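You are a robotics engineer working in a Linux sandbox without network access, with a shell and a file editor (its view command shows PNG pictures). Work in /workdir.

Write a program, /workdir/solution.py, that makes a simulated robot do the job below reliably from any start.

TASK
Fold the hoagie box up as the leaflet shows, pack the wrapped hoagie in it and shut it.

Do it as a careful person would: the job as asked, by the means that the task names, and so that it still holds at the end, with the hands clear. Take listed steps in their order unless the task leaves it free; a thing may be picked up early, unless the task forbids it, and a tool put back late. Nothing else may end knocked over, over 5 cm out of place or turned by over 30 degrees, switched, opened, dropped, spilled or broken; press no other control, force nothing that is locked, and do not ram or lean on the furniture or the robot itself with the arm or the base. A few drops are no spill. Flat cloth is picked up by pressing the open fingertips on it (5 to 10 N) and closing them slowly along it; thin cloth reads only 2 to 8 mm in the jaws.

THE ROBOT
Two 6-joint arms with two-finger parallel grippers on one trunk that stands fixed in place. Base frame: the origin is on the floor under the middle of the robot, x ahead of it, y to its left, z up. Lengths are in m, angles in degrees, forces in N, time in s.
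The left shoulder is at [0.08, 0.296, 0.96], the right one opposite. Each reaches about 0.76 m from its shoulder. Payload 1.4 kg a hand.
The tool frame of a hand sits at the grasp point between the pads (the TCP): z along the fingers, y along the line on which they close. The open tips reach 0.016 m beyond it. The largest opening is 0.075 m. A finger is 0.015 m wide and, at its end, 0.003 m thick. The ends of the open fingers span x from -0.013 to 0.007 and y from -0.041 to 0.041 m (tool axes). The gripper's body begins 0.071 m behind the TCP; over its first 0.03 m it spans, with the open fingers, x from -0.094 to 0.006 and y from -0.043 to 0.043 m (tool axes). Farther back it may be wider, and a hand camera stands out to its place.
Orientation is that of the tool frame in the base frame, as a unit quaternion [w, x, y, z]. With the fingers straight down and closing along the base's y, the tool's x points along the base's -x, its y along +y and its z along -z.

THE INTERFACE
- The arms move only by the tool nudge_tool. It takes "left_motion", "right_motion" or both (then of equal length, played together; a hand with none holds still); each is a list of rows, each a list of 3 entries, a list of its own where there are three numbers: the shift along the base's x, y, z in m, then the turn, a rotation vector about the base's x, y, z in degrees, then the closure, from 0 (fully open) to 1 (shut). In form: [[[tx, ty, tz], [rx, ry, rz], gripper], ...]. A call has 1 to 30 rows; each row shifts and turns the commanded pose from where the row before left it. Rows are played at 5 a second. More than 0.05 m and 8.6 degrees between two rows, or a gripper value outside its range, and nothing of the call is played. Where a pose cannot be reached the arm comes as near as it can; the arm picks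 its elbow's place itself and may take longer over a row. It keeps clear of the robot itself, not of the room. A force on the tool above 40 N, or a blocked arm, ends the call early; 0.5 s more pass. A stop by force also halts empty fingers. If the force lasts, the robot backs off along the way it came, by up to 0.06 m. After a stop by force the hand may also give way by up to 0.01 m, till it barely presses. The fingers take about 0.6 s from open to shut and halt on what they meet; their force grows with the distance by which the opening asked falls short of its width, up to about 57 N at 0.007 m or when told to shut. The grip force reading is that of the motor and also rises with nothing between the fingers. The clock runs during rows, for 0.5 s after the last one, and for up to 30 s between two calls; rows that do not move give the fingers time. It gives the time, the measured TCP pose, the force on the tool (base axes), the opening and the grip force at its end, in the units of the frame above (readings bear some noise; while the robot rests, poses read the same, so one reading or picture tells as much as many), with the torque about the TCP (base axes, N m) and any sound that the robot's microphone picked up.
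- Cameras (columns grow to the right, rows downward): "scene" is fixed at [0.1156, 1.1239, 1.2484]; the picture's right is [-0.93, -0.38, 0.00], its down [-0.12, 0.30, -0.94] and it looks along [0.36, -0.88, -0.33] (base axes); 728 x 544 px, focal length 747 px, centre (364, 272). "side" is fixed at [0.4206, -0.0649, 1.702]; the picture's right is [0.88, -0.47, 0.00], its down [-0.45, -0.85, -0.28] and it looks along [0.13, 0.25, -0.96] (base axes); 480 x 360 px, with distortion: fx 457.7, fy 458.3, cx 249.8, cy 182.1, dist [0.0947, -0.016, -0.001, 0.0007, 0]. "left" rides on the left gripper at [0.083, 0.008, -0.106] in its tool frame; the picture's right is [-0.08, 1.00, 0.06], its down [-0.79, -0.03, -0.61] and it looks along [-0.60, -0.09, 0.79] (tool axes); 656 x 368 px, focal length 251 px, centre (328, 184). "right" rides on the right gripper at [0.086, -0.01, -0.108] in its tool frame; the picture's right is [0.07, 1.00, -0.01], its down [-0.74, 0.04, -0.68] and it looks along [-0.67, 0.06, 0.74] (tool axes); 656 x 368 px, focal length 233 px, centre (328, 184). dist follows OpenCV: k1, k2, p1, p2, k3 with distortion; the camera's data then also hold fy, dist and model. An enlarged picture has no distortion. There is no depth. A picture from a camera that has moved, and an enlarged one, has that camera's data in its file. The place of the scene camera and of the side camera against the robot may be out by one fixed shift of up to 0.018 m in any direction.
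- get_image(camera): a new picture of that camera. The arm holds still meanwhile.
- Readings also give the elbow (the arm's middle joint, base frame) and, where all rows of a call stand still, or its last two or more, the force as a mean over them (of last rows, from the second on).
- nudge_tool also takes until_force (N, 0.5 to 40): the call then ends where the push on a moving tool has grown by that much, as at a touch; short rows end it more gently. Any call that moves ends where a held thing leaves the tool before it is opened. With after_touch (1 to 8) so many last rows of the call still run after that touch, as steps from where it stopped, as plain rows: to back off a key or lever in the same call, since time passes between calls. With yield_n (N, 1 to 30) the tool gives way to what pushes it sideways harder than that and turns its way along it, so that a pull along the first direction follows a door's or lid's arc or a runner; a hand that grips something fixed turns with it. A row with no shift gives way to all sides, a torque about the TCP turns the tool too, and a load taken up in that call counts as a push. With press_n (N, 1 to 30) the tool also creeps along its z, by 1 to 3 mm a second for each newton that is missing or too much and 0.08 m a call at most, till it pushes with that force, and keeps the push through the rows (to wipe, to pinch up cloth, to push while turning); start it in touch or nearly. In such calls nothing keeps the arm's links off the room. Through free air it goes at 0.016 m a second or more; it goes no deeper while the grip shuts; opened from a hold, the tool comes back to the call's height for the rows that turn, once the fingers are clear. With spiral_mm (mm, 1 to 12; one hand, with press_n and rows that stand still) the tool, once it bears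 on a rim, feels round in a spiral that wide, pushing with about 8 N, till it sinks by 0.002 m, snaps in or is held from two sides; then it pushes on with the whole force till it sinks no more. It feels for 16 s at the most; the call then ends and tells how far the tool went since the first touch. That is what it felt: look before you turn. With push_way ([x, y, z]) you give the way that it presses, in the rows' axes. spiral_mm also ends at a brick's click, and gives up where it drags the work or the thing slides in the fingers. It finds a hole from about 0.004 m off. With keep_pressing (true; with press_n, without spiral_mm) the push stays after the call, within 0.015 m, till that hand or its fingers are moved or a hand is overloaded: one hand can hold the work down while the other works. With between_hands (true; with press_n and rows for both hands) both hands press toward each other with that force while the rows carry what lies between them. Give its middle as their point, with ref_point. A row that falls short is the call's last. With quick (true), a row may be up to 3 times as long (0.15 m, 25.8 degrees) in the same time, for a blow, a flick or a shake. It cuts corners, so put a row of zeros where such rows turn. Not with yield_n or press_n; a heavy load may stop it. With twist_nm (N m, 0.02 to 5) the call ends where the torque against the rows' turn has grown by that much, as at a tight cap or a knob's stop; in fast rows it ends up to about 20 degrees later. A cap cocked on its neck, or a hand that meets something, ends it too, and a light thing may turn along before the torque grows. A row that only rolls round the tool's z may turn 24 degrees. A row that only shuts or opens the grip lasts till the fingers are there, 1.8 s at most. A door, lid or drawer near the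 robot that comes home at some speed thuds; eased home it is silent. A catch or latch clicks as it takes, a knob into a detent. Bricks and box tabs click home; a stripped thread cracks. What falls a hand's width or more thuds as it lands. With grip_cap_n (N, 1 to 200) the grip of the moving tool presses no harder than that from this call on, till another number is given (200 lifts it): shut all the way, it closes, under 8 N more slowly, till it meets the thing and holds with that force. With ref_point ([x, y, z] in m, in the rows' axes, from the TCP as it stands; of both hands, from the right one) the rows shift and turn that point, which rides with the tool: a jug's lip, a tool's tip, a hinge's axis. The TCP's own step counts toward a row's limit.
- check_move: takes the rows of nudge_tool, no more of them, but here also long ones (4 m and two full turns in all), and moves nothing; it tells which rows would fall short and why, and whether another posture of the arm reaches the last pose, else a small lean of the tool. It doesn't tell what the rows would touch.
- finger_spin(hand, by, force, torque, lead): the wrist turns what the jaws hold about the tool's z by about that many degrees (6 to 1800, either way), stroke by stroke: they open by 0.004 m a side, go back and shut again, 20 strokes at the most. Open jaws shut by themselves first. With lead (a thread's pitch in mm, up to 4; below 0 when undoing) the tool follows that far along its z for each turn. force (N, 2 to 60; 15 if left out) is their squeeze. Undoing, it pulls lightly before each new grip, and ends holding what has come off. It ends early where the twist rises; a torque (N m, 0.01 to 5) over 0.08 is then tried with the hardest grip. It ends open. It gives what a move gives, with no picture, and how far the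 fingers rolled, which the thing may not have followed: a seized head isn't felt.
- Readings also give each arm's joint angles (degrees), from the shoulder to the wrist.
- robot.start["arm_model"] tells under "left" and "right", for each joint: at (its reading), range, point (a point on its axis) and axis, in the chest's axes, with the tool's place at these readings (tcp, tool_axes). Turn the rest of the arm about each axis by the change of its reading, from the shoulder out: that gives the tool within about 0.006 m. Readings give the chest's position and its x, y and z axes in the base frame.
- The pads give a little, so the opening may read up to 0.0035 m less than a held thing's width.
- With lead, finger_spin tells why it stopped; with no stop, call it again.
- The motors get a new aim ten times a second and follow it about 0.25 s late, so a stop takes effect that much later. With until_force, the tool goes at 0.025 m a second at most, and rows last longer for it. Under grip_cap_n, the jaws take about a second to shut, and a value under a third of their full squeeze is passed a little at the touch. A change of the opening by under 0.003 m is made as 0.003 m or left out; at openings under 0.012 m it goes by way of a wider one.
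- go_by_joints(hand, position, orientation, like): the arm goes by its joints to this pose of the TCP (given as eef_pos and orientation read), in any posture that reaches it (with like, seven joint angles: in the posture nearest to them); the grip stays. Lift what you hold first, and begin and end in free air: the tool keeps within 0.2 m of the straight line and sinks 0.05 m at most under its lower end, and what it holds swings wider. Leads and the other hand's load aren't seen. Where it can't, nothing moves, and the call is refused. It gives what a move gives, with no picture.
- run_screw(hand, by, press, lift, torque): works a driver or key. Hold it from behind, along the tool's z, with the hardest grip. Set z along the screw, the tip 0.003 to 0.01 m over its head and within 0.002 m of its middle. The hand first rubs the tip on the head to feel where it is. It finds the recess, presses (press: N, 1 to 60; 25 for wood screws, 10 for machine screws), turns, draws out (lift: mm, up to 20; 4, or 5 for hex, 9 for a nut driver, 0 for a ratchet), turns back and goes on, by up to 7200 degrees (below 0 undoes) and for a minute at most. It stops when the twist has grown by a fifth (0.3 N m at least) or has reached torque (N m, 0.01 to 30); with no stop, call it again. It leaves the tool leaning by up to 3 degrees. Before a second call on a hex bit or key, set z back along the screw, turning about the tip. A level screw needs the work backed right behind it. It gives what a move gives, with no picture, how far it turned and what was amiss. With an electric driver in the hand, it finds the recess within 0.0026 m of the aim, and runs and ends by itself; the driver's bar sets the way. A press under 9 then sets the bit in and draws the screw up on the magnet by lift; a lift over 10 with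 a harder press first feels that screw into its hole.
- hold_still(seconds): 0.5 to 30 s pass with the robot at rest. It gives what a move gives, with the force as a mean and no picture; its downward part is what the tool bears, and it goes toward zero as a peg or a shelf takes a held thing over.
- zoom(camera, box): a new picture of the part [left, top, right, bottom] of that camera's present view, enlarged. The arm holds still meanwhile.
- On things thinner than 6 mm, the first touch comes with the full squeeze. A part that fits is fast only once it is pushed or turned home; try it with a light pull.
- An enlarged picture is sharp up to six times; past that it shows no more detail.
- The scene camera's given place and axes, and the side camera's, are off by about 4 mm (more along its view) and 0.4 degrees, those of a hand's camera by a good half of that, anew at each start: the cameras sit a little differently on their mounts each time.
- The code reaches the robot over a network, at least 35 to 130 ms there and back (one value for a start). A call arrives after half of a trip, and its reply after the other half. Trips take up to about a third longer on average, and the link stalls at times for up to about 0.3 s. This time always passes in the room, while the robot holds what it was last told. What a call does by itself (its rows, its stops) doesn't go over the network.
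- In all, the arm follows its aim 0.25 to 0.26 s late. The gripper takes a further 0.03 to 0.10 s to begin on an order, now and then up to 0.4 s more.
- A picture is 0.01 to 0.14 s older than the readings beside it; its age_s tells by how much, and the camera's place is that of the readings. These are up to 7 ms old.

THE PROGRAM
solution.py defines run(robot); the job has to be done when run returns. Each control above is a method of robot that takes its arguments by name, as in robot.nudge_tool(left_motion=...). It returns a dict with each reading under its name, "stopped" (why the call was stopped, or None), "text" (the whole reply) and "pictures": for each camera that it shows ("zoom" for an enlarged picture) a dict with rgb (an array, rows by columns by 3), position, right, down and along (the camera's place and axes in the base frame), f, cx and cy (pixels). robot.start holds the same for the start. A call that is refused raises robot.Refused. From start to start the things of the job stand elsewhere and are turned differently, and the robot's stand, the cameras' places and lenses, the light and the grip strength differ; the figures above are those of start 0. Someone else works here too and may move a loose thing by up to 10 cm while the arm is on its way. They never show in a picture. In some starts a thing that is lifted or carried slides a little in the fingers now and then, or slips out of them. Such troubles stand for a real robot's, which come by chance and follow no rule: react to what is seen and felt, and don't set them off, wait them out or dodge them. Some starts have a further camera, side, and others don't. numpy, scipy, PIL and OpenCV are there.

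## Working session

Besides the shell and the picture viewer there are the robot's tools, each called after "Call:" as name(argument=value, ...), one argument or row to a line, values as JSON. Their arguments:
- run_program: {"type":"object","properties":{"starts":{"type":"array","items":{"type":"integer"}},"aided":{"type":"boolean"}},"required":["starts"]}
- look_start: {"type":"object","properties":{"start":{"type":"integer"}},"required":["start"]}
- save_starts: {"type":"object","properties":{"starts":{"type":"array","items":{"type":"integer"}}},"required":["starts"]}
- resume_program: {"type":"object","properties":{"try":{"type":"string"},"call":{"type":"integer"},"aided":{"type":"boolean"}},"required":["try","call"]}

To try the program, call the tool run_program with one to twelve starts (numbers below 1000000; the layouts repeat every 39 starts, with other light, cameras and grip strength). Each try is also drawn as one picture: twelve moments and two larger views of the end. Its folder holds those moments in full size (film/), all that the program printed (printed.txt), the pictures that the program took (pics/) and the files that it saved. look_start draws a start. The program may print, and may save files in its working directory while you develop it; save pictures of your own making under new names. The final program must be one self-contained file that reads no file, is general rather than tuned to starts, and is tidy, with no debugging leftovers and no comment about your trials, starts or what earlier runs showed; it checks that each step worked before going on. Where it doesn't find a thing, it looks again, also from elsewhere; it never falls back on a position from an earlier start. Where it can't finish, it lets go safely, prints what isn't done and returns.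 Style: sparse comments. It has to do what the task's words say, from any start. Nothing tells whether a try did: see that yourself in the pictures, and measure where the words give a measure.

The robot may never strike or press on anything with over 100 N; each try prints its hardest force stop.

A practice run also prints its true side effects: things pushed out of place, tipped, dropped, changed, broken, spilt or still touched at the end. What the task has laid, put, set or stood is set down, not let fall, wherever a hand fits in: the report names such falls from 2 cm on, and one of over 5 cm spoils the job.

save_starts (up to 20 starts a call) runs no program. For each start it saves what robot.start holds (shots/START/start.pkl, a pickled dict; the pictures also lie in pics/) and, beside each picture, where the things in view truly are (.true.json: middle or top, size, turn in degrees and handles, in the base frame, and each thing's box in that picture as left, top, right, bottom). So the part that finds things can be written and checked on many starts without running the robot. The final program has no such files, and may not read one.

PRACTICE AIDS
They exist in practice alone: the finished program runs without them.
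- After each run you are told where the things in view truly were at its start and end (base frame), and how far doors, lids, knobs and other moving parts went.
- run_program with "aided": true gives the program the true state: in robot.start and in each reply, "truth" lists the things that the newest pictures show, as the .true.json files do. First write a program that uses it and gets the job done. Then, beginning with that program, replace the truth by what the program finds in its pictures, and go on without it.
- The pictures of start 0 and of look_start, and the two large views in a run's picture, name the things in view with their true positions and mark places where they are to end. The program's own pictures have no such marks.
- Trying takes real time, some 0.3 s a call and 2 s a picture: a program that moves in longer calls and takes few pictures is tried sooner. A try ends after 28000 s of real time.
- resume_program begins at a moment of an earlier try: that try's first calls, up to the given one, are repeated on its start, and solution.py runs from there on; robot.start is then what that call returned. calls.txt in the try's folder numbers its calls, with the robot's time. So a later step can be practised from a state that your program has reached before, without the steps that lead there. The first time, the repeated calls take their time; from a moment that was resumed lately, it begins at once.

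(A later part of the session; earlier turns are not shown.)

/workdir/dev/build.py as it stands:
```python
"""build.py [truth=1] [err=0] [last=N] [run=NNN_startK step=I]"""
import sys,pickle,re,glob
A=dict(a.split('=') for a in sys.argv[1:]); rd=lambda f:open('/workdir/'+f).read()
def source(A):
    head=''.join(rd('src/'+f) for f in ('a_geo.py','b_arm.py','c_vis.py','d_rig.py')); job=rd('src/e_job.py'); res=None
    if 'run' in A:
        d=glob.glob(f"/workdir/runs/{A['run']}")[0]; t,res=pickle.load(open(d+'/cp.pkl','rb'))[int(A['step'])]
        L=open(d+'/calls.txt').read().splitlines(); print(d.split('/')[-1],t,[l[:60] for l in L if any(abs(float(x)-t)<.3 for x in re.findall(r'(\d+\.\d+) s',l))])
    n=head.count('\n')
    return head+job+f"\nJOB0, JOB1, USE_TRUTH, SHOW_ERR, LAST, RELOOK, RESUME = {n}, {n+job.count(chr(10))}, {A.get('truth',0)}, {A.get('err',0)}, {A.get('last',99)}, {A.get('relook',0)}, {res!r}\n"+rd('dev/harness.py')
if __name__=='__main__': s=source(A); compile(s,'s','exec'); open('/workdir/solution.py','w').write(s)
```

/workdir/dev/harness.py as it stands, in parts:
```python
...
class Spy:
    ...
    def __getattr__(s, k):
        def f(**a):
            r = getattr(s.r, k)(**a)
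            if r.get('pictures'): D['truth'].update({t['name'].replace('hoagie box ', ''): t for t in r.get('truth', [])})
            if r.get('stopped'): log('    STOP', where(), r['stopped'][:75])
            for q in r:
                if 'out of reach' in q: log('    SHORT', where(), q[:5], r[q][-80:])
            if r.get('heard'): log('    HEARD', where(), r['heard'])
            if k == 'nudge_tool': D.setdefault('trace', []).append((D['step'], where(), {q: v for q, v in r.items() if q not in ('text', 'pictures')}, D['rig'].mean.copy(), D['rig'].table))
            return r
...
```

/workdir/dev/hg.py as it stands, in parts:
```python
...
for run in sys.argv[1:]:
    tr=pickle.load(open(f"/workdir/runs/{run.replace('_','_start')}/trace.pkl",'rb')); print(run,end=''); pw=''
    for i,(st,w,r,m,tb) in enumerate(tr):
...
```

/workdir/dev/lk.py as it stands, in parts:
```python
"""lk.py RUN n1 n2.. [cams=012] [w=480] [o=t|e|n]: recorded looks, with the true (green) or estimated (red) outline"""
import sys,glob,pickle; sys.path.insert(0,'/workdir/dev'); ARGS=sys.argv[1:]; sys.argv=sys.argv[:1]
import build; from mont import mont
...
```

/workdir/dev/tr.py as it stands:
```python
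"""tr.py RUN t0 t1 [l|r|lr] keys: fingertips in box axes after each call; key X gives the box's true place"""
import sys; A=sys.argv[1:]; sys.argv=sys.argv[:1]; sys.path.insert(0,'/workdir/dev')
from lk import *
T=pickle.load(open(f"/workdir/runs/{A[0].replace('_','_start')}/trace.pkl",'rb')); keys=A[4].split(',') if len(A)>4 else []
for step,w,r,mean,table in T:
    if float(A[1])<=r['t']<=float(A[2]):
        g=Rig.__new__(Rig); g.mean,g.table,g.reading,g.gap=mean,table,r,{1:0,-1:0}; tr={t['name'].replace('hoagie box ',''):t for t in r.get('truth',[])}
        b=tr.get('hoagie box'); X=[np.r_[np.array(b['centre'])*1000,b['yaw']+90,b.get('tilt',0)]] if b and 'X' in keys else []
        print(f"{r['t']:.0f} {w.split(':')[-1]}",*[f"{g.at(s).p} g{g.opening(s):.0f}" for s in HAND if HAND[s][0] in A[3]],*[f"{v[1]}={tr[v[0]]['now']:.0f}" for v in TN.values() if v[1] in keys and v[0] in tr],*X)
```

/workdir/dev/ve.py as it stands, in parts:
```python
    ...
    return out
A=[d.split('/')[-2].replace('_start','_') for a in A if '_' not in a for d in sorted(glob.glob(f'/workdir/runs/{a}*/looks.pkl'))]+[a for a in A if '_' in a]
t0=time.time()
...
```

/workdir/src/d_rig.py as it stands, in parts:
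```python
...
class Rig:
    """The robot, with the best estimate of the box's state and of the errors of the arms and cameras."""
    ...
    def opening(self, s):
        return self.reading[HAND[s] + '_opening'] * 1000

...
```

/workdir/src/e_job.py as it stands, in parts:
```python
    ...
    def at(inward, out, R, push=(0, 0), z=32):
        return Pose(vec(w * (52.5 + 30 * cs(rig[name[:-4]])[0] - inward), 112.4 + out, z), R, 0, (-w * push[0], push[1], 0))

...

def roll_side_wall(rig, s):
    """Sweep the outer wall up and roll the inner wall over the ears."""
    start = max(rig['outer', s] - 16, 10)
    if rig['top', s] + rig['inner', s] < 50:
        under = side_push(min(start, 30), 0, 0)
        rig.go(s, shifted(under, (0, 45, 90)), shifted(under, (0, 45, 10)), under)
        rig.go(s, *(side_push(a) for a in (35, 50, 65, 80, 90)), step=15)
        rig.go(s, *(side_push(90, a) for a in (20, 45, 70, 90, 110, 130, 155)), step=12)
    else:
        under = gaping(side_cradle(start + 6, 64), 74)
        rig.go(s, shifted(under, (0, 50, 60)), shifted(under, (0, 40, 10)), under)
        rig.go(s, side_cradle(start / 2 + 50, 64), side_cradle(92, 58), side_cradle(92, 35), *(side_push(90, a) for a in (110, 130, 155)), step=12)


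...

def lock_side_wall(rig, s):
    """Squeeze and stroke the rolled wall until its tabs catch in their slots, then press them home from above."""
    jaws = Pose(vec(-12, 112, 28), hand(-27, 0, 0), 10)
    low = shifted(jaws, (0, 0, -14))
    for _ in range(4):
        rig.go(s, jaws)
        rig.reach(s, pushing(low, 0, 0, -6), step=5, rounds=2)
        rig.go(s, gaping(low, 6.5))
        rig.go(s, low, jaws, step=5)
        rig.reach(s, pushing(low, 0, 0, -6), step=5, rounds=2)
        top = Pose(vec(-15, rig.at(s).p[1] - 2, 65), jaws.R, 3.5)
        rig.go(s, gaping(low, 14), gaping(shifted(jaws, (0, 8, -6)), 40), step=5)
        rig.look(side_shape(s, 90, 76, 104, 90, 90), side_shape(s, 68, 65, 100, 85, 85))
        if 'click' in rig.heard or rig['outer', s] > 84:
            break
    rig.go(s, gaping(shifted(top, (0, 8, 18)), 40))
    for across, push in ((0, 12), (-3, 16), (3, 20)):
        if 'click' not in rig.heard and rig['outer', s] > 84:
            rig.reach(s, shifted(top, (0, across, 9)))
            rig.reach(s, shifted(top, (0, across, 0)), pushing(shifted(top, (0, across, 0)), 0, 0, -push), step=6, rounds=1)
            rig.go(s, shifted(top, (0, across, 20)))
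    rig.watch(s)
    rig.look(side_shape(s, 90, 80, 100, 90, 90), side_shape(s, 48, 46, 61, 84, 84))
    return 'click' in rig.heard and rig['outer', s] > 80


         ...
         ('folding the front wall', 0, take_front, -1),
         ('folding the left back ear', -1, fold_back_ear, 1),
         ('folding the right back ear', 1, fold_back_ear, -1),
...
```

```bash
cd /workdir; python dev/tr.py 091_68 384 454 l lo,lt,li,lbe,lfe,B,F | cut -c1-200
```

```text
384 514 [-18 222 11] g0 F=88 B=89 lfe=84 lbe=78 lo=21 lt=-0 li=5
388 515 [-17 116 107] g0 F=88 B=85 lfe=89 lbe=88 lo=84 lt=6 li=12
390 516 [-19 112 23] g32 F=88 B=85 lfe=89 lbe=89 lo=89 lt=87 li=78
392 532 [-18 112 25] g10 F=88 B=85 lfe=90 lbe=90 lo=90 lt=69 li=110
394 532 [-19 113 25] g9 F=87 B=85 lfe=90 lbe=90 lo=90 lt=71 li=109
396 533 [-20 112 22] g9 F=87 B=85 lfe=90 lbe=90 lo=90 lt=71 li=109
397 533 [-20 113 21] g9 F=87 B=85 lfe=90 lbe=90 lo=90 lt=71 li=109
398 534 [-19 112 23] g9 F=87 B=85 lfe=90 lbe=90 lo=90 lt=71 li=109
400 535 [-14 112 24] g9 F=87 B=85 lfe=90 lbe=90 lo=90 lt=71 li=109
402 536 [-16 111 22] g9 F=87 B=85 lfe=90 lbe=90 lo=90 lt=71 li=109
403 536 [-15 112 21] g9 F=87 B=85 lfe=90 lbe=90 lo=90 lt=71 li=109
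406 538 [-12 113 20] g40 F=87 B=85 lfe=89 lbe=89 lo=89 lt=65 li=98
408 542 [-18 118 79] g40 F=87 B=85 lfe=85 lbe=83 lo=54 lt=44 li=66
409 545 [-15 112 74] g3 F=87 B=85 lfe=84 lbe=83 lo=52 lt=46 li=67
412 546 [-17 110 66] g3 F=87 B=85 lfe=84 lbe=84 lo=52 lt=47 li=72
413 547 [-15 112 81] g3 F=87 B=86 lfe=84 lbe=83 lo=51 lt=43 li=64
414 545 [-14 107 77] g3 F=87 B=86 lfe=84 lbe=83 lo=51 lt=45 li=67
415 545 [-14 107 74] g3 F=87 B=86 lfe=84 lbe=83 lo=51 lt=46 li=68
419 546 [-18 104 65] g3 F=87 B=86 lfe=85 lbe=90 lo=53 lt=43 li=77
420 547 [-15 106 82] g3 F=88 B=86 lfe=84 lbe=83 lo=51 lt=43 li=64
421 545 [-14 112 77] g3 F=88 B=86 lfe=84 lbe=82 lo=48 lt=45 li=68
422 545 [-15 113 74] g3 F=88 B=86 lfe=84 lbe=82 lo=48 lt=46 li=69
426 546 [-21 111 64] g3 F=87 B=87 lfe=84 lbe=83 lo=47 lt=46 li=74
428 547 [-14 115 84] g3 F=88 B=87 lfe=84 lbe=83 lo=46 lt=43 li=64
430 548 [-25 202 130] g0 F=88 B=87 lfe=84 lo=46 lt=43 li=64
434 519 [-22 145 57] g74 F=88 B=87 lfe=84 lbe=83 lo=46 lt=43 li=64
438 520 [-13 93 40] g46 F=87 B=92 lfe=109 lbe=116 lo=91 lt=-1 li=124
439 532 [-19 110 23] g9 F=87 B=91 lfe=90 lbe=90 lo=90 lt=58 li=121
441 532 [-15 110 26] g9 F=87 B=91 lfe=90 lbe=90 lo=90 lt=59 li=120
444 533 [-15 110 14] g9 F=87 B=91 lfe=90 lbe=90 lo=90 lt=62 li=117
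444 533 [-15 111 13] g9 F=87 B=91 lfe=90 lbe=90 lo=90 lt=62 li=117
445 534 [-15 109 14] g9 F=87 B=91 lfe=90 lbe=90 lo=90 lt=62 li=117
447 535 [-14 110 23] g10 F=88 B=91 lfe=90 lbe=90 lo=90 lt=59 li=119
450 536 [-18 111 10] g10 F=88 B=91 lfe=90 lbe=90 lo=90 lt=61 li=118
450 536 [-18 111 8] g10 F=88 B=91 lfe=90 lbe=90 lo=90 lt=61 li=119
453 538 [-13 114 20] g40 F=88 B=91 lfe=89 lbe=89 lo=89 lt=54 li=112
```

```bash
cd /workdir && cat > dev/lock.py <<'EOF'
"""lock.py GLOB: the side walls while they are locked"""
import sys,glob; A=sys.argv[1:]; sys.argv=sys.argv[:1]; sys.path.insert(0,'/workdir/dev')
from lk import *
for d in sorted(sum((glob.glob(f'/workdir/runs/{a}*') for a in A),[])):
    T=pickle.load(open(d+'/trace.pkl','rb'))
    for st,s,c in ((8,1,'left'),(9,-1,'right')):
        out=[]; n=0; pre=''
        for step,w,r,mean,table in T:
            if step!=st: continue
            g=Rig.__new__(Rig); g.mean,g.table,g.reading,g.gap=mean,table,r,{1:0,-1:0}; tr={t['name'].replace('hoagie box ',''):t.get('now') for t in r.get('truth',[])}
            f=lambda k:'%.0f'%tr[k] if k in tr else '?'
            if w.startswith('roll_side') and not out: pre=f"B{f('back wall')} F{f('front wall')} t{f(c+' wall top')} i{f(c+' inner wall')} z{g.at(s).p[2]:.0f} |"
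            if w.startswith('lock_side'):
                out.append(f"{f(c+' wall top')}/{g.at(s).p[2]:.0f}"+(f"o{f(c+' outer wall')}" if g.opening(s)>20 else ''))
                if 'click' in str(r.get('heard')): out.append('CLICK'); break
                if len(out)>13: break
        if out: print(d.split('/')[-1].replace('start',''),c[0],pre,' '.join(out))
EOF
python dev/lock.py 087 088 089 090 091
```

```text
089_2 l B91 F89 t86 i80 z25 | 69/26 72/10 73/8 73/9 73/10 73/19 74/10 75/9 74/20o90 74/80o90 74/74 74/74 80/65 CLICK
089_2 r B91 F89 t98 i63 z23 | 69/25 69/25 80/13 CLICK
089_21 l B91 F89 t84 i82 z25 | 70/27 78/13 79/11 79/12 77/21 78/9 78/9 78/21o90 78/81o90 78/75 78/73 80/66 CLICK
089_21 r B91 F89 t94 i68 z25 | 69/26 69/27 81/11 CLICK
089_35 l B91 F88 t83 i83 z23 | 71/25 72/25 75/10 75/7 75/9 74/22 75/10 76/8 75/21o90 75/81o90 75/75 81/65 CLICK
089_35 r B89 F89 t92 i71 z24 | 70/25 70/18 69/8 71/9 71/19 77/6 77/6 77/18o90 77/77o90 77/71 77/75 81/66 CLICK
089_4 l B91 F90 t98 i63 z27 | 69/29 78/10 78/11 78/10 78/11 79/21 80/10 CLICK
089_4 r B91 F90 t98 i63 z24 | 70/26 69/14 69/11 70/12 72/20 78/7 79/6 79/18o90 79/77o90 79/72 79/74 81/64 CLICK
090_0 l B91 F90 t94 i69 z25 | 71/26 80/11 CLICK
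090_0 r B91 F90 t98 i63 z28 | 69/30 69/22 69/10 70/10 72/23 78/9 80/8 79/19o90 79/80o90 79/74 79/74 81/66 CLICK
090_12 l B91 F88 t98 i63 z26 | 69/29 69/19 77/7 77/6 77/7 78/22 80/9 CLICK
090_12 r B91 F88 t95 i66 z23 | 70/25 69/26 77/23 77/22 80/23 CLICK
090_18 l B91 F89 t84 i82 z26 | 69/28 72/10 73/9 74/6 74/8 73/22 76/7 76/7 76/20o90 76/80o90 76/74 81/67 CLICK
090_18 r B91 F89 t98 i63 z23 | 70/25 69/17 80/6 80/5 80/7 CLICK
090_23 l B91 F89 t87 i79 z26 | 70/26 78/12 78/10 78/11 76/21 78/9 78/9 78/22o90 77/25 79/9 79/9 79/10 76/23 78/9
090_23 r B90 F89 t94 i69 z24 | 69/26 69/26 79/9 79/8 79/9 78/19 80/8 80/8 79/19o90 79/79o90 79/73 80/64 CLICK
090_26 l B91 F89 t86 i79 z26 | 70/28 70/28 78/11 78/11 78/12 76/22 77/8 77/8 76/20o90 76/81o90 76/75 80/64 CLICK
090_26 r B91 F88 t93 i69 z24 | 70/26 69/15 69/10 74/8 74/20 78/6 78/7 78/18o90 78/78o90 78/72 78/74 82/67 CLICK
090_30 l B91 F89 t98 i63 z24 | 69/25 78/7 78/6 78/7 78/8 78/21 80/10 CLICK
090_30 r B91 F89 t93 i69 z26 | 69/27 69/16 75/7 75/5 76/6 76/21 78/10 79/7 79/20o90 79/80o90 79/72 79/74 80/66 CLICK
091_47 l B91 F90 t98 i63 z25 | 69/27 69/27 77/11 77/10 78/11 78/19 80/9 80/9 79/21o90 79/81o90 79/74 79/75 79/74 81/66 CLICK
091_47 r B91 F89 t98 i63 z24 | 69/26 69/26 79/9 79/9 78/9 78/23 81/6 CLICK
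091_51 l B91 F88 t85 i80 z24 | 70/24 77/11 77/8 77/9 76/20 77/10 77/8 78/20o90 78/79o90 78/72 78/76 78/74 82/67 CLICK
091_51 r B89 F89 t98 i63 z26 | 69/29 78/12 78/9 79/10 78/11 79/21 81/9 CLICK
091_54 l B91 F88 t84 i82 z25 | 69/27 74/26 74/25 77/8 78/5 77/8 76/20 77/7 77/6 76/20o90 76/78o90 76/73 81/64 CLICK
091_54 r B91 F89 t90 i74 z25 | 70/27 70/26 80/18 CLICK
091_57 l B91 F89 t98 i63 z27 | 69/30 69/29 80/10 CLICK
091_57 r B91 F90 t98 i63 z23 | 69/24 69/24 76/11 78/8 78/9 78/21 80/8 CLICK
091_61 l B91 F89 t94 i68 z25 | 69/26 77/11 78/10 79/9 78/11 78/19 80/8 CLICK
091_61 r B90 F88 t92 i71 z25 | 69/26 69/26 79/10 80/8 79/9 78/20 79/8 79/8 79/20o90 79/79o90 79/75 79/75 81/67 CLICK
091_68 l B85 F88 t87 i78 z23 | 69/25 71/25 71/22 71/21 71/23 71/24 71/22 71/21 65/20o89 44/79o54 46/74 47/66 43/81 45/77
091_69 l B91 F90 t89 i75 z24 | 69/25 69/26 76/10 76/10 76/10 74/23 77/11 77/8 76/20o90 76/80o90 76/73 80/66 CLICK
091_69 r B91 F89 t96 i65 z23 | 69/25 69/25 80/9 80/7 CLICK
091_77 l B87 F88 t90 i74 z25 | 70/27 69/28 80/19 CLICK
091_77 r B88 F89 t90 i74 z23 | 69/24 69/14 73/6 73/5 73/6 73/20 76/9 76/8 76/20o90 76/80o90 76/75 81/65 CLICK
```

```bash
cd /workdir && cat > /tmp/b.py <<'EOF'
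import sys,glob; A=sys.argv[1:]; sys.argv=sys.argv[:1]; sys.path.insert(0,'/workdir/dev')
from lk import *
for d in sorted(sum((glob.glob(f'/workdir/runs/{a}*') for a in A),[])):
    T=pickle.load(open(d+'/trace.pkl','rb')); out=[]; last=None; B=None; ear=None
    for i,(step,w,r,mean,table) in enumerate(T):
        tr={t['name'].replace('hoagie box ',''):t.get('now') for t in r.get('truth',[])}
        B=tr.get('back wall',B); ear=tr.get('left back ear',ear)
        if step==2 and T[i+1][0]==3: out.append(f'set{B:.0f}')
        if step==7 and T[i+1][0]==8: out.append(f'B{B:.0f} ear{ear:.0f}')
        if step==8:
            if w.startswith('lock'): break
            if w.startswith(('right_back','roll')): out.append((w[:4]+' ' if w[:4]!=last else '')+f'{B:.1f}'); last=w[:4]
    print(d.split('/')[-1].replace('start',''),' '.join(out))
EOF
python /tmp/b.py 089 090 091
```

```text
089_2 set95 B80 ear82 righ 79.9 92.6 92.6 92.6 roll 92.6 92.1 91.2
089_21 set94 B78 ear82 righ 78.3 92.6 92.6 92.6 roll 92.6 91.7 91.2
089_35 set96 B81 ear81 righ 80.6 92.6 92.6 92.6 roll 92.6 92.0 91.2
089_4 set96 B80 ear85 righ 79.8 92.6 92.6 roll 92.6 92.1 91.2
090_0 set96 B78 ear86 righ 77.9 92.6 92.6 92.6 roll 92.6 92.0 91.2
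090_12 set94 B81 ear81 righ 81.4 92.6 92.6 92.6 roll 92.6 92.0 91.2
090_18 set96 B77 ear82 righ 76.9 92.6 92.6 92.6 roll 92.6 92.2 91.2
090_23 set96 B79 ear84 righ 79.5 92.6 92.6 92.6 roll 92.6 92.2 91.2
090_26 set96 B79 ear82 righ 79.0 92.6 92.6 92.6 roll 92.6 92.2 91.2
090_30 set95 B78 ear83 righ 78.1 92.6 92.6 92.6 roll 92.6 92.1 91.2
091_47 set94 B75 ear82 righ 74.9 92.6 92.6 92.5 roll 92.5 91.9 91.2
091_51 set96 B81 ear84 righ 81.3 92.6 92.6 92.6 roll 92.6 92.3 91.2
091_54 set96 B77 ear84 righ 76.7 92.6 92.6 92.6 roll 92.6 91.9 91.2
091_57 set96 B79 ear85 righ 79.0 92.6 92.6 92.6 roll 92.6 91.8 91.2
091_61 set96 B81 ear81 righ 81.4 92.6 92.6 92.6 roll 92.6 92.0 91.2
091_68 set96 B80 ear78 righ 80.1 90.4 91.0 88.9 roll 88.9 84.8 85.2
091_69 set92 B78 ear84 righ 77.9 92.6 92.6 92.6 roll 92.6 92.1 91.2
091_77 set96 B80 ear81 righ 79.7 89.9 90.3 89.1 roll 89.1 86.6 86.6
```

```bash
cd /workdir && grep -n "def right_back_wall" -A9 src/e_job.py | head -12; for r in 091_68 091_77 091_69 091_47; do echo $r; t=$(grep right_back runs/${r/_/_start}/log.txt | head -1 | awk '{print $2}' | tr -d s); python dev/tr.py $r $((t-12)) $((t+10)) l lo,lbe,B,F,L,rbe,X | cut -c1-200; done
```

```text
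493:def right_back_wall(rig, s):
494-    """Where the back wall leans out, its ear stands too high for the side wall to roll over."""
495-    behind = rig['back'] + .6 * rig['lid'] - 12
496-    way = [lid_push(95, 0, 140, 200), lid_push(behind, 0, 140, 195), lid_push(behind, 0, 140, 98)]
497-    rig.go(s, *way)
498-    rig.reach(s, lid_push(90, 150, 140), rounds=2)
499-    rig.go(s, lid_push(70, 0, 140), lid_push(70, 0, 140, 195), way[0], WATCH)
500-    rig.look({'back': (87, 5), 'lid': (None, 5)})
501-
502-
091_68
369 485 [-20 190 74] g44 F=88 B=80 L=-15 lbe=78 lo=37 rbe=82 [402 -1 745 0 0]
370 486 [-34 218 103] g44 F=88 B=80 L=-15 lbe=78 lo=37 rbe=82 [402 -1 745 0 0]
374 497 [127 96 115] g0 F=88 B=80 L=-15 lbe=78 lo=37 rbe=82 [402 -1 745 0 0]
376 498 [59 97 137] g0 F=92 B=90 L=-6 lbe=77 lo=13 rbe=82 [402 -1 749 0 4]
377 498 [57 97 139] g0 F=92 B=91 L=-6 lbe=77 lo=9 rbe=82 [402 -1 749 0 4]
381 499 [-25 199 128] g0 F=88 B=89 L=-11 lbe=78 lo=21 rbe=82 [402 -1 745 0 0]
384 514 [-18 222 11] g0 F=88 B=89 L=-11 lbe=78 lo=21 rbe=82 [402 -1 745 0 0]
388 515 [-17 116 107] g0 F=88 B=85 L=-11 lbe=88 lo=84 rbe=82 [402 -1 745 0 0]
390 516 [-19 112 23] g32 F=88 B=85 L=-11 lbe=89 lo=89 rbe=82 [402 -1 745 0 0]
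091_77
366 485 [-15 193 75] g45 F=88 B=80 L=-15 lbe=81 lo=36 rbe=83 [403 -1 749 -3 0]
367 486 [-31 223 104] g45 F=88 B=80 L=-15 lbe=81 lo=36 rbe=83 [403 -1 749 -3 0]
370 497 [131 99 115] g0 F=88 B=80 L=-15 lbe=81 rbe=83 [403 -1 749 -3 0]
373 498 [61 100 137] g0 F=91 B=90 L=-6 lbe=80 lo=20 rbe=83 [403 -1 752 -2 3]
373 498 [59 100 138] g0 F=91 B=90 L=-6 lbe=80 lo=17 rbe=83 [403 -1 752 -2 3]
377 499 [-21 201 129] g0 F=88 B=89 L=-12 lbe=81 lo=26 rbe=83 [403 -1 749 -2 0]
380 514 [-15 224 12] g0 F=88 B=89 L=-12 lbe=81 lo=26 rbe=83 [403 -1 749 -2 0]
383 515 [-15 119 108] g0 F=88 B=87 L=-12 lbe=89 lo=84 rbe=83 [403 -1 749 -2 0]
386 516 [-16 113 25] g30 F=88 B=87 L=-12 lbe=89 lo=89 rbe=83 [403 -1 749 -2 0]
091_69
375 485 [-17 193 76] g45 F=89 B=78 L=-15 lbe=84 lo=40 rbe=89 [403 9 739 -1 0]
376 486 [-33 220 104] g45 F=89 B=78 L=-15 lbe=84 lo=39 rbe=89 [403 9 739 -1 0]
380 497 [128 98 117] g0 F=90 B=78 L=-15 lbe=84 lo=39 rbe=89 [403 9 739 -1 0]
382 498 [61 100 138] g0 F=91 B=93 L=-6 lbe=88 lo=38 rbe=89 [403 9 740 -1 2]
383 498 [57 100 140] g0 F=92 B=93 L=-6 lbe=88 lo=38 rbe=89 [403 9 741 -1 3]
386 499 [-22 200 128] g0 F=90 B=93 L=-11 lo=38 rbe=89 [403 9 739 -1 0]
390 514 [-16 219 25] g0 F=90 B=93 L=-11 lbe=88 lo=38 rbe=89 [403 9 739 -1 0]
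393 515 [-15 120 107] g0 F=90 B=92 L=-11 lbe=89 lo=83 rbe=89 [403 9 739 -1 0]
396 516 [-18 113 24] g32 F=90 B=91 L=-11 lbe=89 lo=89 rbe=89 [403 9 739 -1 0]
091_47
371 485 [-17 193 75] g45 F=90 B=75 L=-13 lbe=82 lo=37 rbe=87 [403 3 736 -3 0]
372 486 [-33 218 101] g45 F=90 B=75 L=-13 lbe=82 lo=37 rbe=87 [403 3 736 -3 0]
376 497 [130 99 113] g0 F=90 B=75 L=-13 lbe=82 lo=37 rbe=87 [403 3 736 -3 0]
379 498 [57 99 134] g0 F=91 B=93 L=-5 lbe=88 lo=35 rbe=87 [403 3 737 -3 1]
380 498 [57 98 138] g0 F=92 B=93 L=-5 lbe=88 lo=35 rbe=87 [403 3 738 -3 2]
383 499 [-26 200 124] g0 F=90 B=92 L=-10 lo=35 rbe=87 [403 3 736 -3 0]
387 514 [-17 219 21] g0 F=90 B=92 L=-10 lbe=88 lo=35 rbe=87 [403 3 736 -3 0]
390 515 [-17 117 106] g0 F=90 B=92 L=-10 lbe=89 lo=84 rbe=87 [403 3 736 -3 0]
393 516 [-17 112 25] g32 F=90 B=91 L=-10 lbe=89 lo=89 rbe=87 [403 3 736 -3 0]
```

```bash
cd /workdir && sed -i 's|/{g.at(s).p\[2\]:.0f}"+|/{g.at(s).p[2]:.0f}/{g.opening(s):.1f}"+|' dev/lock.py && python dev/lock.py 090_start1 090_start2 091 | cut -c1-190; python - <<'EOF'
import pickle
T=pickle.load(open('/workdir/runs/091_start68/trace.pkl','rb'))
for st,w,r,m,tb in T:
    if 389<r['t']<407 or 438<r['t']<454: print(round(r['t']),w[-3:],r['left_opening'],r['left_gripper_force'],r['left_contact_force'],r['left_moment'],(r['stopped'] or '')[:30])
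EOF
```

```text
090_12 l B91 F88 t98 i63 z26 | 69/29/11.0 69/19/10.6 77/7/9.6 77/6/9.6 77/7/8.8 78/22/9.7 80/9/9.7 CLICK
090_12 r B91 F88 t95 i66 z23 | 70/25/11.8 69/26/10.4 77/23/8.6 77/22/8.8 80/23/9.1 CLICK
090_18 l B91 F89 t84 i82 z26 | 69/28/10.4 72/10/10.0 73/9/10.1 74/6/10.0 74/8/8.9 73/22/9.8 76/7/9.8 76/7/9.8 76/20/39.8o90 76/80/39.8o90 76/74/3.6 81/67/3.6 CLICK
090_18 r B91 F89 t98 i63 z23 | 70/25/10.3 69/17/10.4 80/6/9.6 80/5/9.5 80/7/8.7 CLICK
090_23 l B91 F89 t87 i79 z26 | 70/26/9.4 78/12/9.4 78/10/9.4 78/11/8.6 76/21/9.7 78/9/9.4 78/9/9.4 78/22/39.8o90 77/25/9.4 79/9/9.4 79/9/9.4 79/10/8.6 76/23/9.4 78/9/9.4
090_23 r B90 F89 t94 i69 z24 | 69/26/10.1 69/26/9.7 79/9/9.4 79/8/9.7 79/9/8.6 78/19/9.7 80/8/9.7 80/8/9.7 79/19/39.8o90 79/79/39.8o90 79/73/3.5 80/64/3.5 CLICK
090_26 l B91 F89 t86 i79 z26 | 70/28/9.4 70/28/9.4 78/11/9.4 78/11/9.4 78/12/8.6 76/22/9.7 77/8/9.7 77/8/9.7 76/20/39.8o90 76/81/39.8o90 76/75/3.5 80/64/3.5 CLICK
090_26 r B91 F88 t93 i69 z24 | 70/26/10.5 69/15/10.5 69/10/10.1 74/8/8.6 74/20/9.4 78/6/9.7 78/7/9.7 78/18/39.8o90 78/78/39.8o90 78/72/3.1 78/74/3.1 82/67/3.1 CLICK
091_47 l B91 F90 t98 i63 z25 | 69/27/10.4 69/27/10.1 77/11/9.5 77/10/9.5 78/11/8.7 78/19/9.8 80/9/9.8 80/9/9.8 79/21/39.8o90 79/81/39.8o90 79/74/3.4 79/75/3.4 79/74/3.4 81/66/3.4 CLICK
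091_47 r B91 F89 t98 i63 z24 | 69/26/10.1 69/26/10.1 79/9/9.5 79/9/9.5 78/9/8.7 78/23/9.5 81/6/9.5 CLICK
091_51 l B91 F88 t85 i80 z24 | 70/24/9.6 77/11/9.6 77/8/9.6 77/9/8.6 76/20/9.6 77/10/9.6 77/8/9.6 78/20/39.8o90 78/79/39.8o90 78/72/3.6 78/76/3.6 78/74/3.6 82/67/3.6 CLICK
091_51 r B89 F89 t98 i63 z26 | 69/29/11.0 78/12/9.6 78/9/9.6 79/10/9.6 78/11/8.9 79/21/9.6 81/9/9.6 CLICK
091_54 l B91 F88 t84 i82 z25 | 69/27/11.1 74/26/10.2 74/25/10.2 77/8/10.2 78/5/10.2 77/8/9.0 76/20/9.9 77/7/9.9 77/6/10.2 76/20/40.2o90 76/78/40.2o90 76/73/4.2 81/64/4.2 CLICK
091_54 r B91 F89 t90 i74 z25 | 70/27/9.3 70/26/9.3 80/18/9.3 CLICK
091_57 l B91 F89 t98 i63 z27 | 69/30/10.2 69/29/9.9 80/10/9.3 CLICK
091_57 r B91 F90 t98 i63 z23 | 69/24/9.9 69/24/9.9 76/11/9.6 78/8/9.3 78/9/8.7 78/21/9.6 80/8/9.6 CLICK
091_61 l B91 F89 t94 i68 z25 | 69/26/10.2 77/11/9.5 78/10/9.5 79/9/9.5 78/11/8.8 78/19/9.9 80/8/9.9 CLICK
091_61 r B90 F88 t92 i71 z25 | 69/26/9.9 69/26/9.9 79/10/9.5 80/8/9.5 79/9/8.8 78/20/9.5 79/8/9.5 79/8/9.9 79/20/39.4o90 79/79/39.4o90 79/75/3.4 79/75/3.4 81/67/3.4 CLICK
091_68 l B85 F88 t87 i78 z23 | 69/25/10.1 71/25/8.6 71/22/8.6 71/21/8.6 71/23/9.0 71/24/8.6 71/22/8.6 71/21/8.6 65/20/39.8o89 44/79/39.8o54 46/74/3.1 47/66/3.1 43/81/3.1 45/77/3.1
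091_69 l B91 F90 t89 i75 z24 | 69/25/9.0 69/26/9.9 76/10/9.6 76/10/9.6 76/10/8.7 74/23/9.6 77/11/9.6 77/8/9.6 76/20/39.7o90 76/80/39.7o90 76/73/3.2 80/66/3.5 CLICK
091_69 r B91 F89 t96 i65 z23 | 69/25/10.1 69/25/10.1 80/9/9.6 80/7/9.6 CLICK
091_77 l B87 F88 t90 i74 z25 | 70/27/13.0 69/28/9.0 80/19/9.5 CLICK
091_77 r B88 F89 t90 i74 z23 | 69/24/10.3 69/14/10.5 73/6/9.5 73/5/9.5 73/6/8.8 73/20/9.5 76/9/9.5 76/8/9.5 76/20/39.5o90 76/80/39.5o90 76/75/3.2 81/65/3.2 CLICK
390 516 0.032 0.7 [-0.5, 0.0, 2.3] [-0.07, 0.04, -0.05] 
392 532 0.0101 1.9 [0.8, -1.9, -0.3] [0.05, 0.01, 0.06] stopped in row 2 (left hand): 
394 532 0.0086 43.8 [0.7, 0.0, 0.7] [-0.13, 0.17, 0.12] 
396 533 0.0086 43.7 [-3.6, 0.9, 14.8] [-0.12, 0.14, 0.13] 
397 533 0.0086 43.5 [-11.4, 3.0, 24.6] [-0.22, -0.26, 0.24] 
398 534 0.009 23.8 [-4.0, 1.4, 11.9] [-0.12, 0.16, 0.09] 
400 535 0.0086 45.3 [0.7, -1.0, -1.2] [-0.19, -0.03, 0.11] 
402 536 0.0086 45.4 [-2.9, 1.5, 13.0] [-0.06, 0.05, 0.04] 
403 536 0.0086 45.2 [-6.1, 2.5, 19.6] [-0.03, 0.04, 0.12] 
406 538 0.0398 0.0 [0.9, -1.6, -0.9] [-0.03, 0.02, 0.0] 
439 532 0.0086 43.8 [1.2, -2.0, -1.9] [0.46, -0.08, 0.22] stopped in row 2 (left hand): 
441 532 0.0094 4.3 [-0.5, 0.7, -1.6] [-0.04, -0.01, 0.0] 
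444 533 0.0094 2.8 [-1.3, -1.9, 4.5] [0.0, -0.05, 0.03] 
444 533 0.0094 2.8 [-1.5, -1.5, 3.2] [0.03, -0.1, 0.02] 
445 534 0.0086 34.1 [-1.7, 0.7, 0.9] [0.02, 0.21, 0.0] 
447 535 0.0105 1.0 [-0.5, 0.3, 0.9] [-0.05, -0.03, -0.02] 
450 536 0.0105 0.1 [-0.6, -1.6, 0.5] [-0.03, -0.04, 0.03] 
450 536 0.0105 1.2 [-0.9, -2.8, 1.0] [-0.01, -0.03, 0.1] 
453 538 0.0398 0.9 [0.8, -2.6, -1.2] [0.01, 0.06, 0.02] 
```

```bash
cd /workdir && python - <<'EOF'
import pickle,glob
T=pickle.load(open('/workdir/runs/091_start68/trace.pkl','rb'))
line=''
n=0
for st,w,r,m,tb in T:
    if w.startswith('lock'):
        k=int(w[-3:])
        if k<=536: line+=f" {k-530}:{r['left_opening']*1000:.1f}/{r['left_gripper_force']:.0f}"+('S' if r['stopped'] else '')
        elif k==538 and line: print(line); line=''; n+=1
    if n>21: break
print()
for d in sorted(glob.glob('/workdir/runs/091*')):
  if '68' in d: continue
  T=pickle.load(open(d+'/trace.pkl','rb'))
  for s,c in((8,'left'),(9,'right')):
    print(d[-2:],''.join(f" {int(w[-3:])-530}:{r[c+'_opening']*1000:.1f}/{r[c+'_gripper_force']:.0f}"+('S' if r['stopped'] else '') for st,w,r,m,tb in T if st==s and w.startswith('lock') and int(w[-3:])<=536), max(r[c+'_gripper_force'] for st,w,r,m,tb in T))
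EOF
```

```text
 2:10.1/2S 2:8.6/44 3:8.6/44 3:8.6/44 4:9.0/24 5:8.6/45 6:8.6/45 6:8.6/45
 2:8.6/44S 2:9.4/4 3:9.4/3 3:9.4/3 4:8.6/34 5:10.5/1 6:10.5/0 6:10.5/1
 2:9.7/4 3:9.4/1 3:9.4/2 4:8.6/40 5:9.4/2 6:9.4/1 6:9.4/2
 2:9.7/3 3:9.4/2 3:9.4/1 4:8.6/32 5:9.7/2 6:9.4/1 6:9.7/1
 2:9.7/3S 2:9.7/2 3:9.7/1 3:9.7/1 4:8.6/31 5:9.7/2 6:9.7/2 6:9.7/2
 2:10.9/3S 2:10.1/3S 2:9.7/2 3:9.7/2 3:9.7/2 4:8.6/30 5:9.7/3 6:9.7/2 6:9.4/1
 2:10.1/6 3:9.7/4S 3:9.4/1 3:9.4/2 4:8.6/32 5:9.7/3 6:9.7/1 6:9.7/1
 2:10.5/6 3:10.1/2S 3:9.7/1 3:9.7/1 4:8.6/38 5:9.7/2 6:9.7/3 6:9.4/2
 2:10.5/7 3:9.7/4S 3:9.4/1 3:9.4/1 4:8.6/32 5:9.7/2 6:9.4/1 6:9.4/1
 2:10.1/4S 2:9.7/4S 2:9.7/3 3:9.4/2 3:9.4/1 4:8.6/31 5:9.7/2 6:9.4/2 6:9.4/1
 2:10.5/7 3:9.7/4S 3:9.4/1 3:9.4/2 4:8.6/32 5:9.7/2 6:9.7/2 6:9.7/1
 2:10.5/6 3:9.7/3S 3:9.4/1 3:9.7/1 4:8.6/30 5:9.7/3 6:9.7/2 6:9.7/2
 2:10.5/7 3:9.7/2S 3:9.4/2 3:9.7/1 4:8.6/30 5:9.7/3 6:9.7/2 6:9.7/1
 2:55.4/53 3:53.0/52 3:13.3/18S 3:10.9/10 4:9.0/27 5:9.0/13 6:10.1/1 6:10.1/1
 2:10.1/9 3:9.7/6S 3:9.4/3 3:9.4/4 4:8.6/34 5:9.7/3 6:9.4/2 6:9.4/1
 2:10.5/9 3:9.7/4S 3:9.4/1 3:9.4/2 4:8.6/33 5:9.7/3 6:9.7/2 6:9.7/1
 2:10.9/8 3:9.7/3S 3:9.4/0 3:9.7/1 4:8.6/31 5:9.7/2 6:9.7/2 6:9.7/1
 2:49.9/51 3:10.1/3S 3:10.1/2S 3:9.7/2 3:9.7/1 4:8.6/26 5:9.7/2 6:9.7/1 6:9.7/2
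 2:10.5/7 3:9.7/3S 3:9.7/1 3:9.7/2 4:8.6/30 5:10.1/3 6:9.7/2 6:9.7/2
 2:10.1/6S 2:10.1/4S 2:9.7/2 3:9.7/2 3:9.7/2 4:8.6/31 5:9.7/3 6:9.7/1 6:9.7/2
 2:10.9/8 3:9.7/3S 3:9.7/1 3:9.7/2 4:8.6/30 5:9.7/3 6:9.7/1 6:9.7/1
 2:10.1/5S 2:9.7/4S 2:9.7/2 3:9.7/2 3:9.4/1 4:8.6/31 5:9.7/3 6:9.4/2 6:9.4/1

47  2:10.4/7 3:10.1/6S 3:9.5/3 3:9.5/2 4:8.7/32 5:9.8/2 6:9.8/2 6:9.8/1 57.9
47  2:10.1/6 3:10.1/6S 3:9.5/2 3:9.5/2 4:8.7/33 5:9.5/0 6:9.5/1 6:9.8/1 57.7
51  2:9.6/3 3:9.6/2 3:9.6/2 4:8.6/30 5:9.6/1 6:9.6/1 6:9.6/2 53.8
51  2:11.0/9 3:9.6/1S 3:9.6/2 3:9.6/2 4:8.9/29 5:9.6/1 6:9.6/1 6:9.6/1 53.9
54  2:11.1/5S 2:10.2/1S 2:10.2/1 3:10.2/0 3:10.2/1 4:9.0/23 5:9.9/1 6:9.9/1 6:10.2/1 50.8
54  2:9.3/5S 2:9.3/5 3:9.3/6 3:9.3/6 4:8.7/30 5:9.6/1 6:9.6/0 6:9.9/1 50.6
57  2:10.2/7 3:9.9/6S 3:9.3/3 3:9.3/3 4:8.7/34 5:9.6/1 6:9.6/1 6:9.9/2 57.9
57  2:9.9/6 3:9.9/5S 3:9.6/2 3:9.3/3 4:8.7/33 5:9.6/1 6:9.6/1 6:9.6/2 57.7
61  2:10.2/6 3:9.5/2S 3:9.5/2 3:9.5/2 4:8.8/31 5:9.9/2 6:9.9/1 6:9.9/2 57.7
61  2:9.9/5S 2:9.9/5 3:9.5/2 3:9.5/2 4:8.8/33 5:9.5/2 6:9.5/1 6:9.9/1 57.6
69  2:9.0/17S 2:9.9/4 3:9.6/2 3:9.6/1 4:8.7/29 5:9.6/1 6:9.6/1 6:9.6/1 52.5
69  2:10.1/5 3:10.1/4S 3:9.6/2 3:9.6/2 4:8.7/28 5:9.9/1 6:9.9/1 6:9.9/2 52.5
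77  2:13.0/0S 2:9.0/17 3:9.5/5 3:9.5/6 4:8.8/31 5:9.7/1 6:9.7/1 6:9.7/1 54.9
77  2:10.3/5 3:10.5/6 3:9.5/1S 3:9.5/2 4:8.8/30 5:9.5/1 6:9.5/1 6:9.5/2 54.9
```

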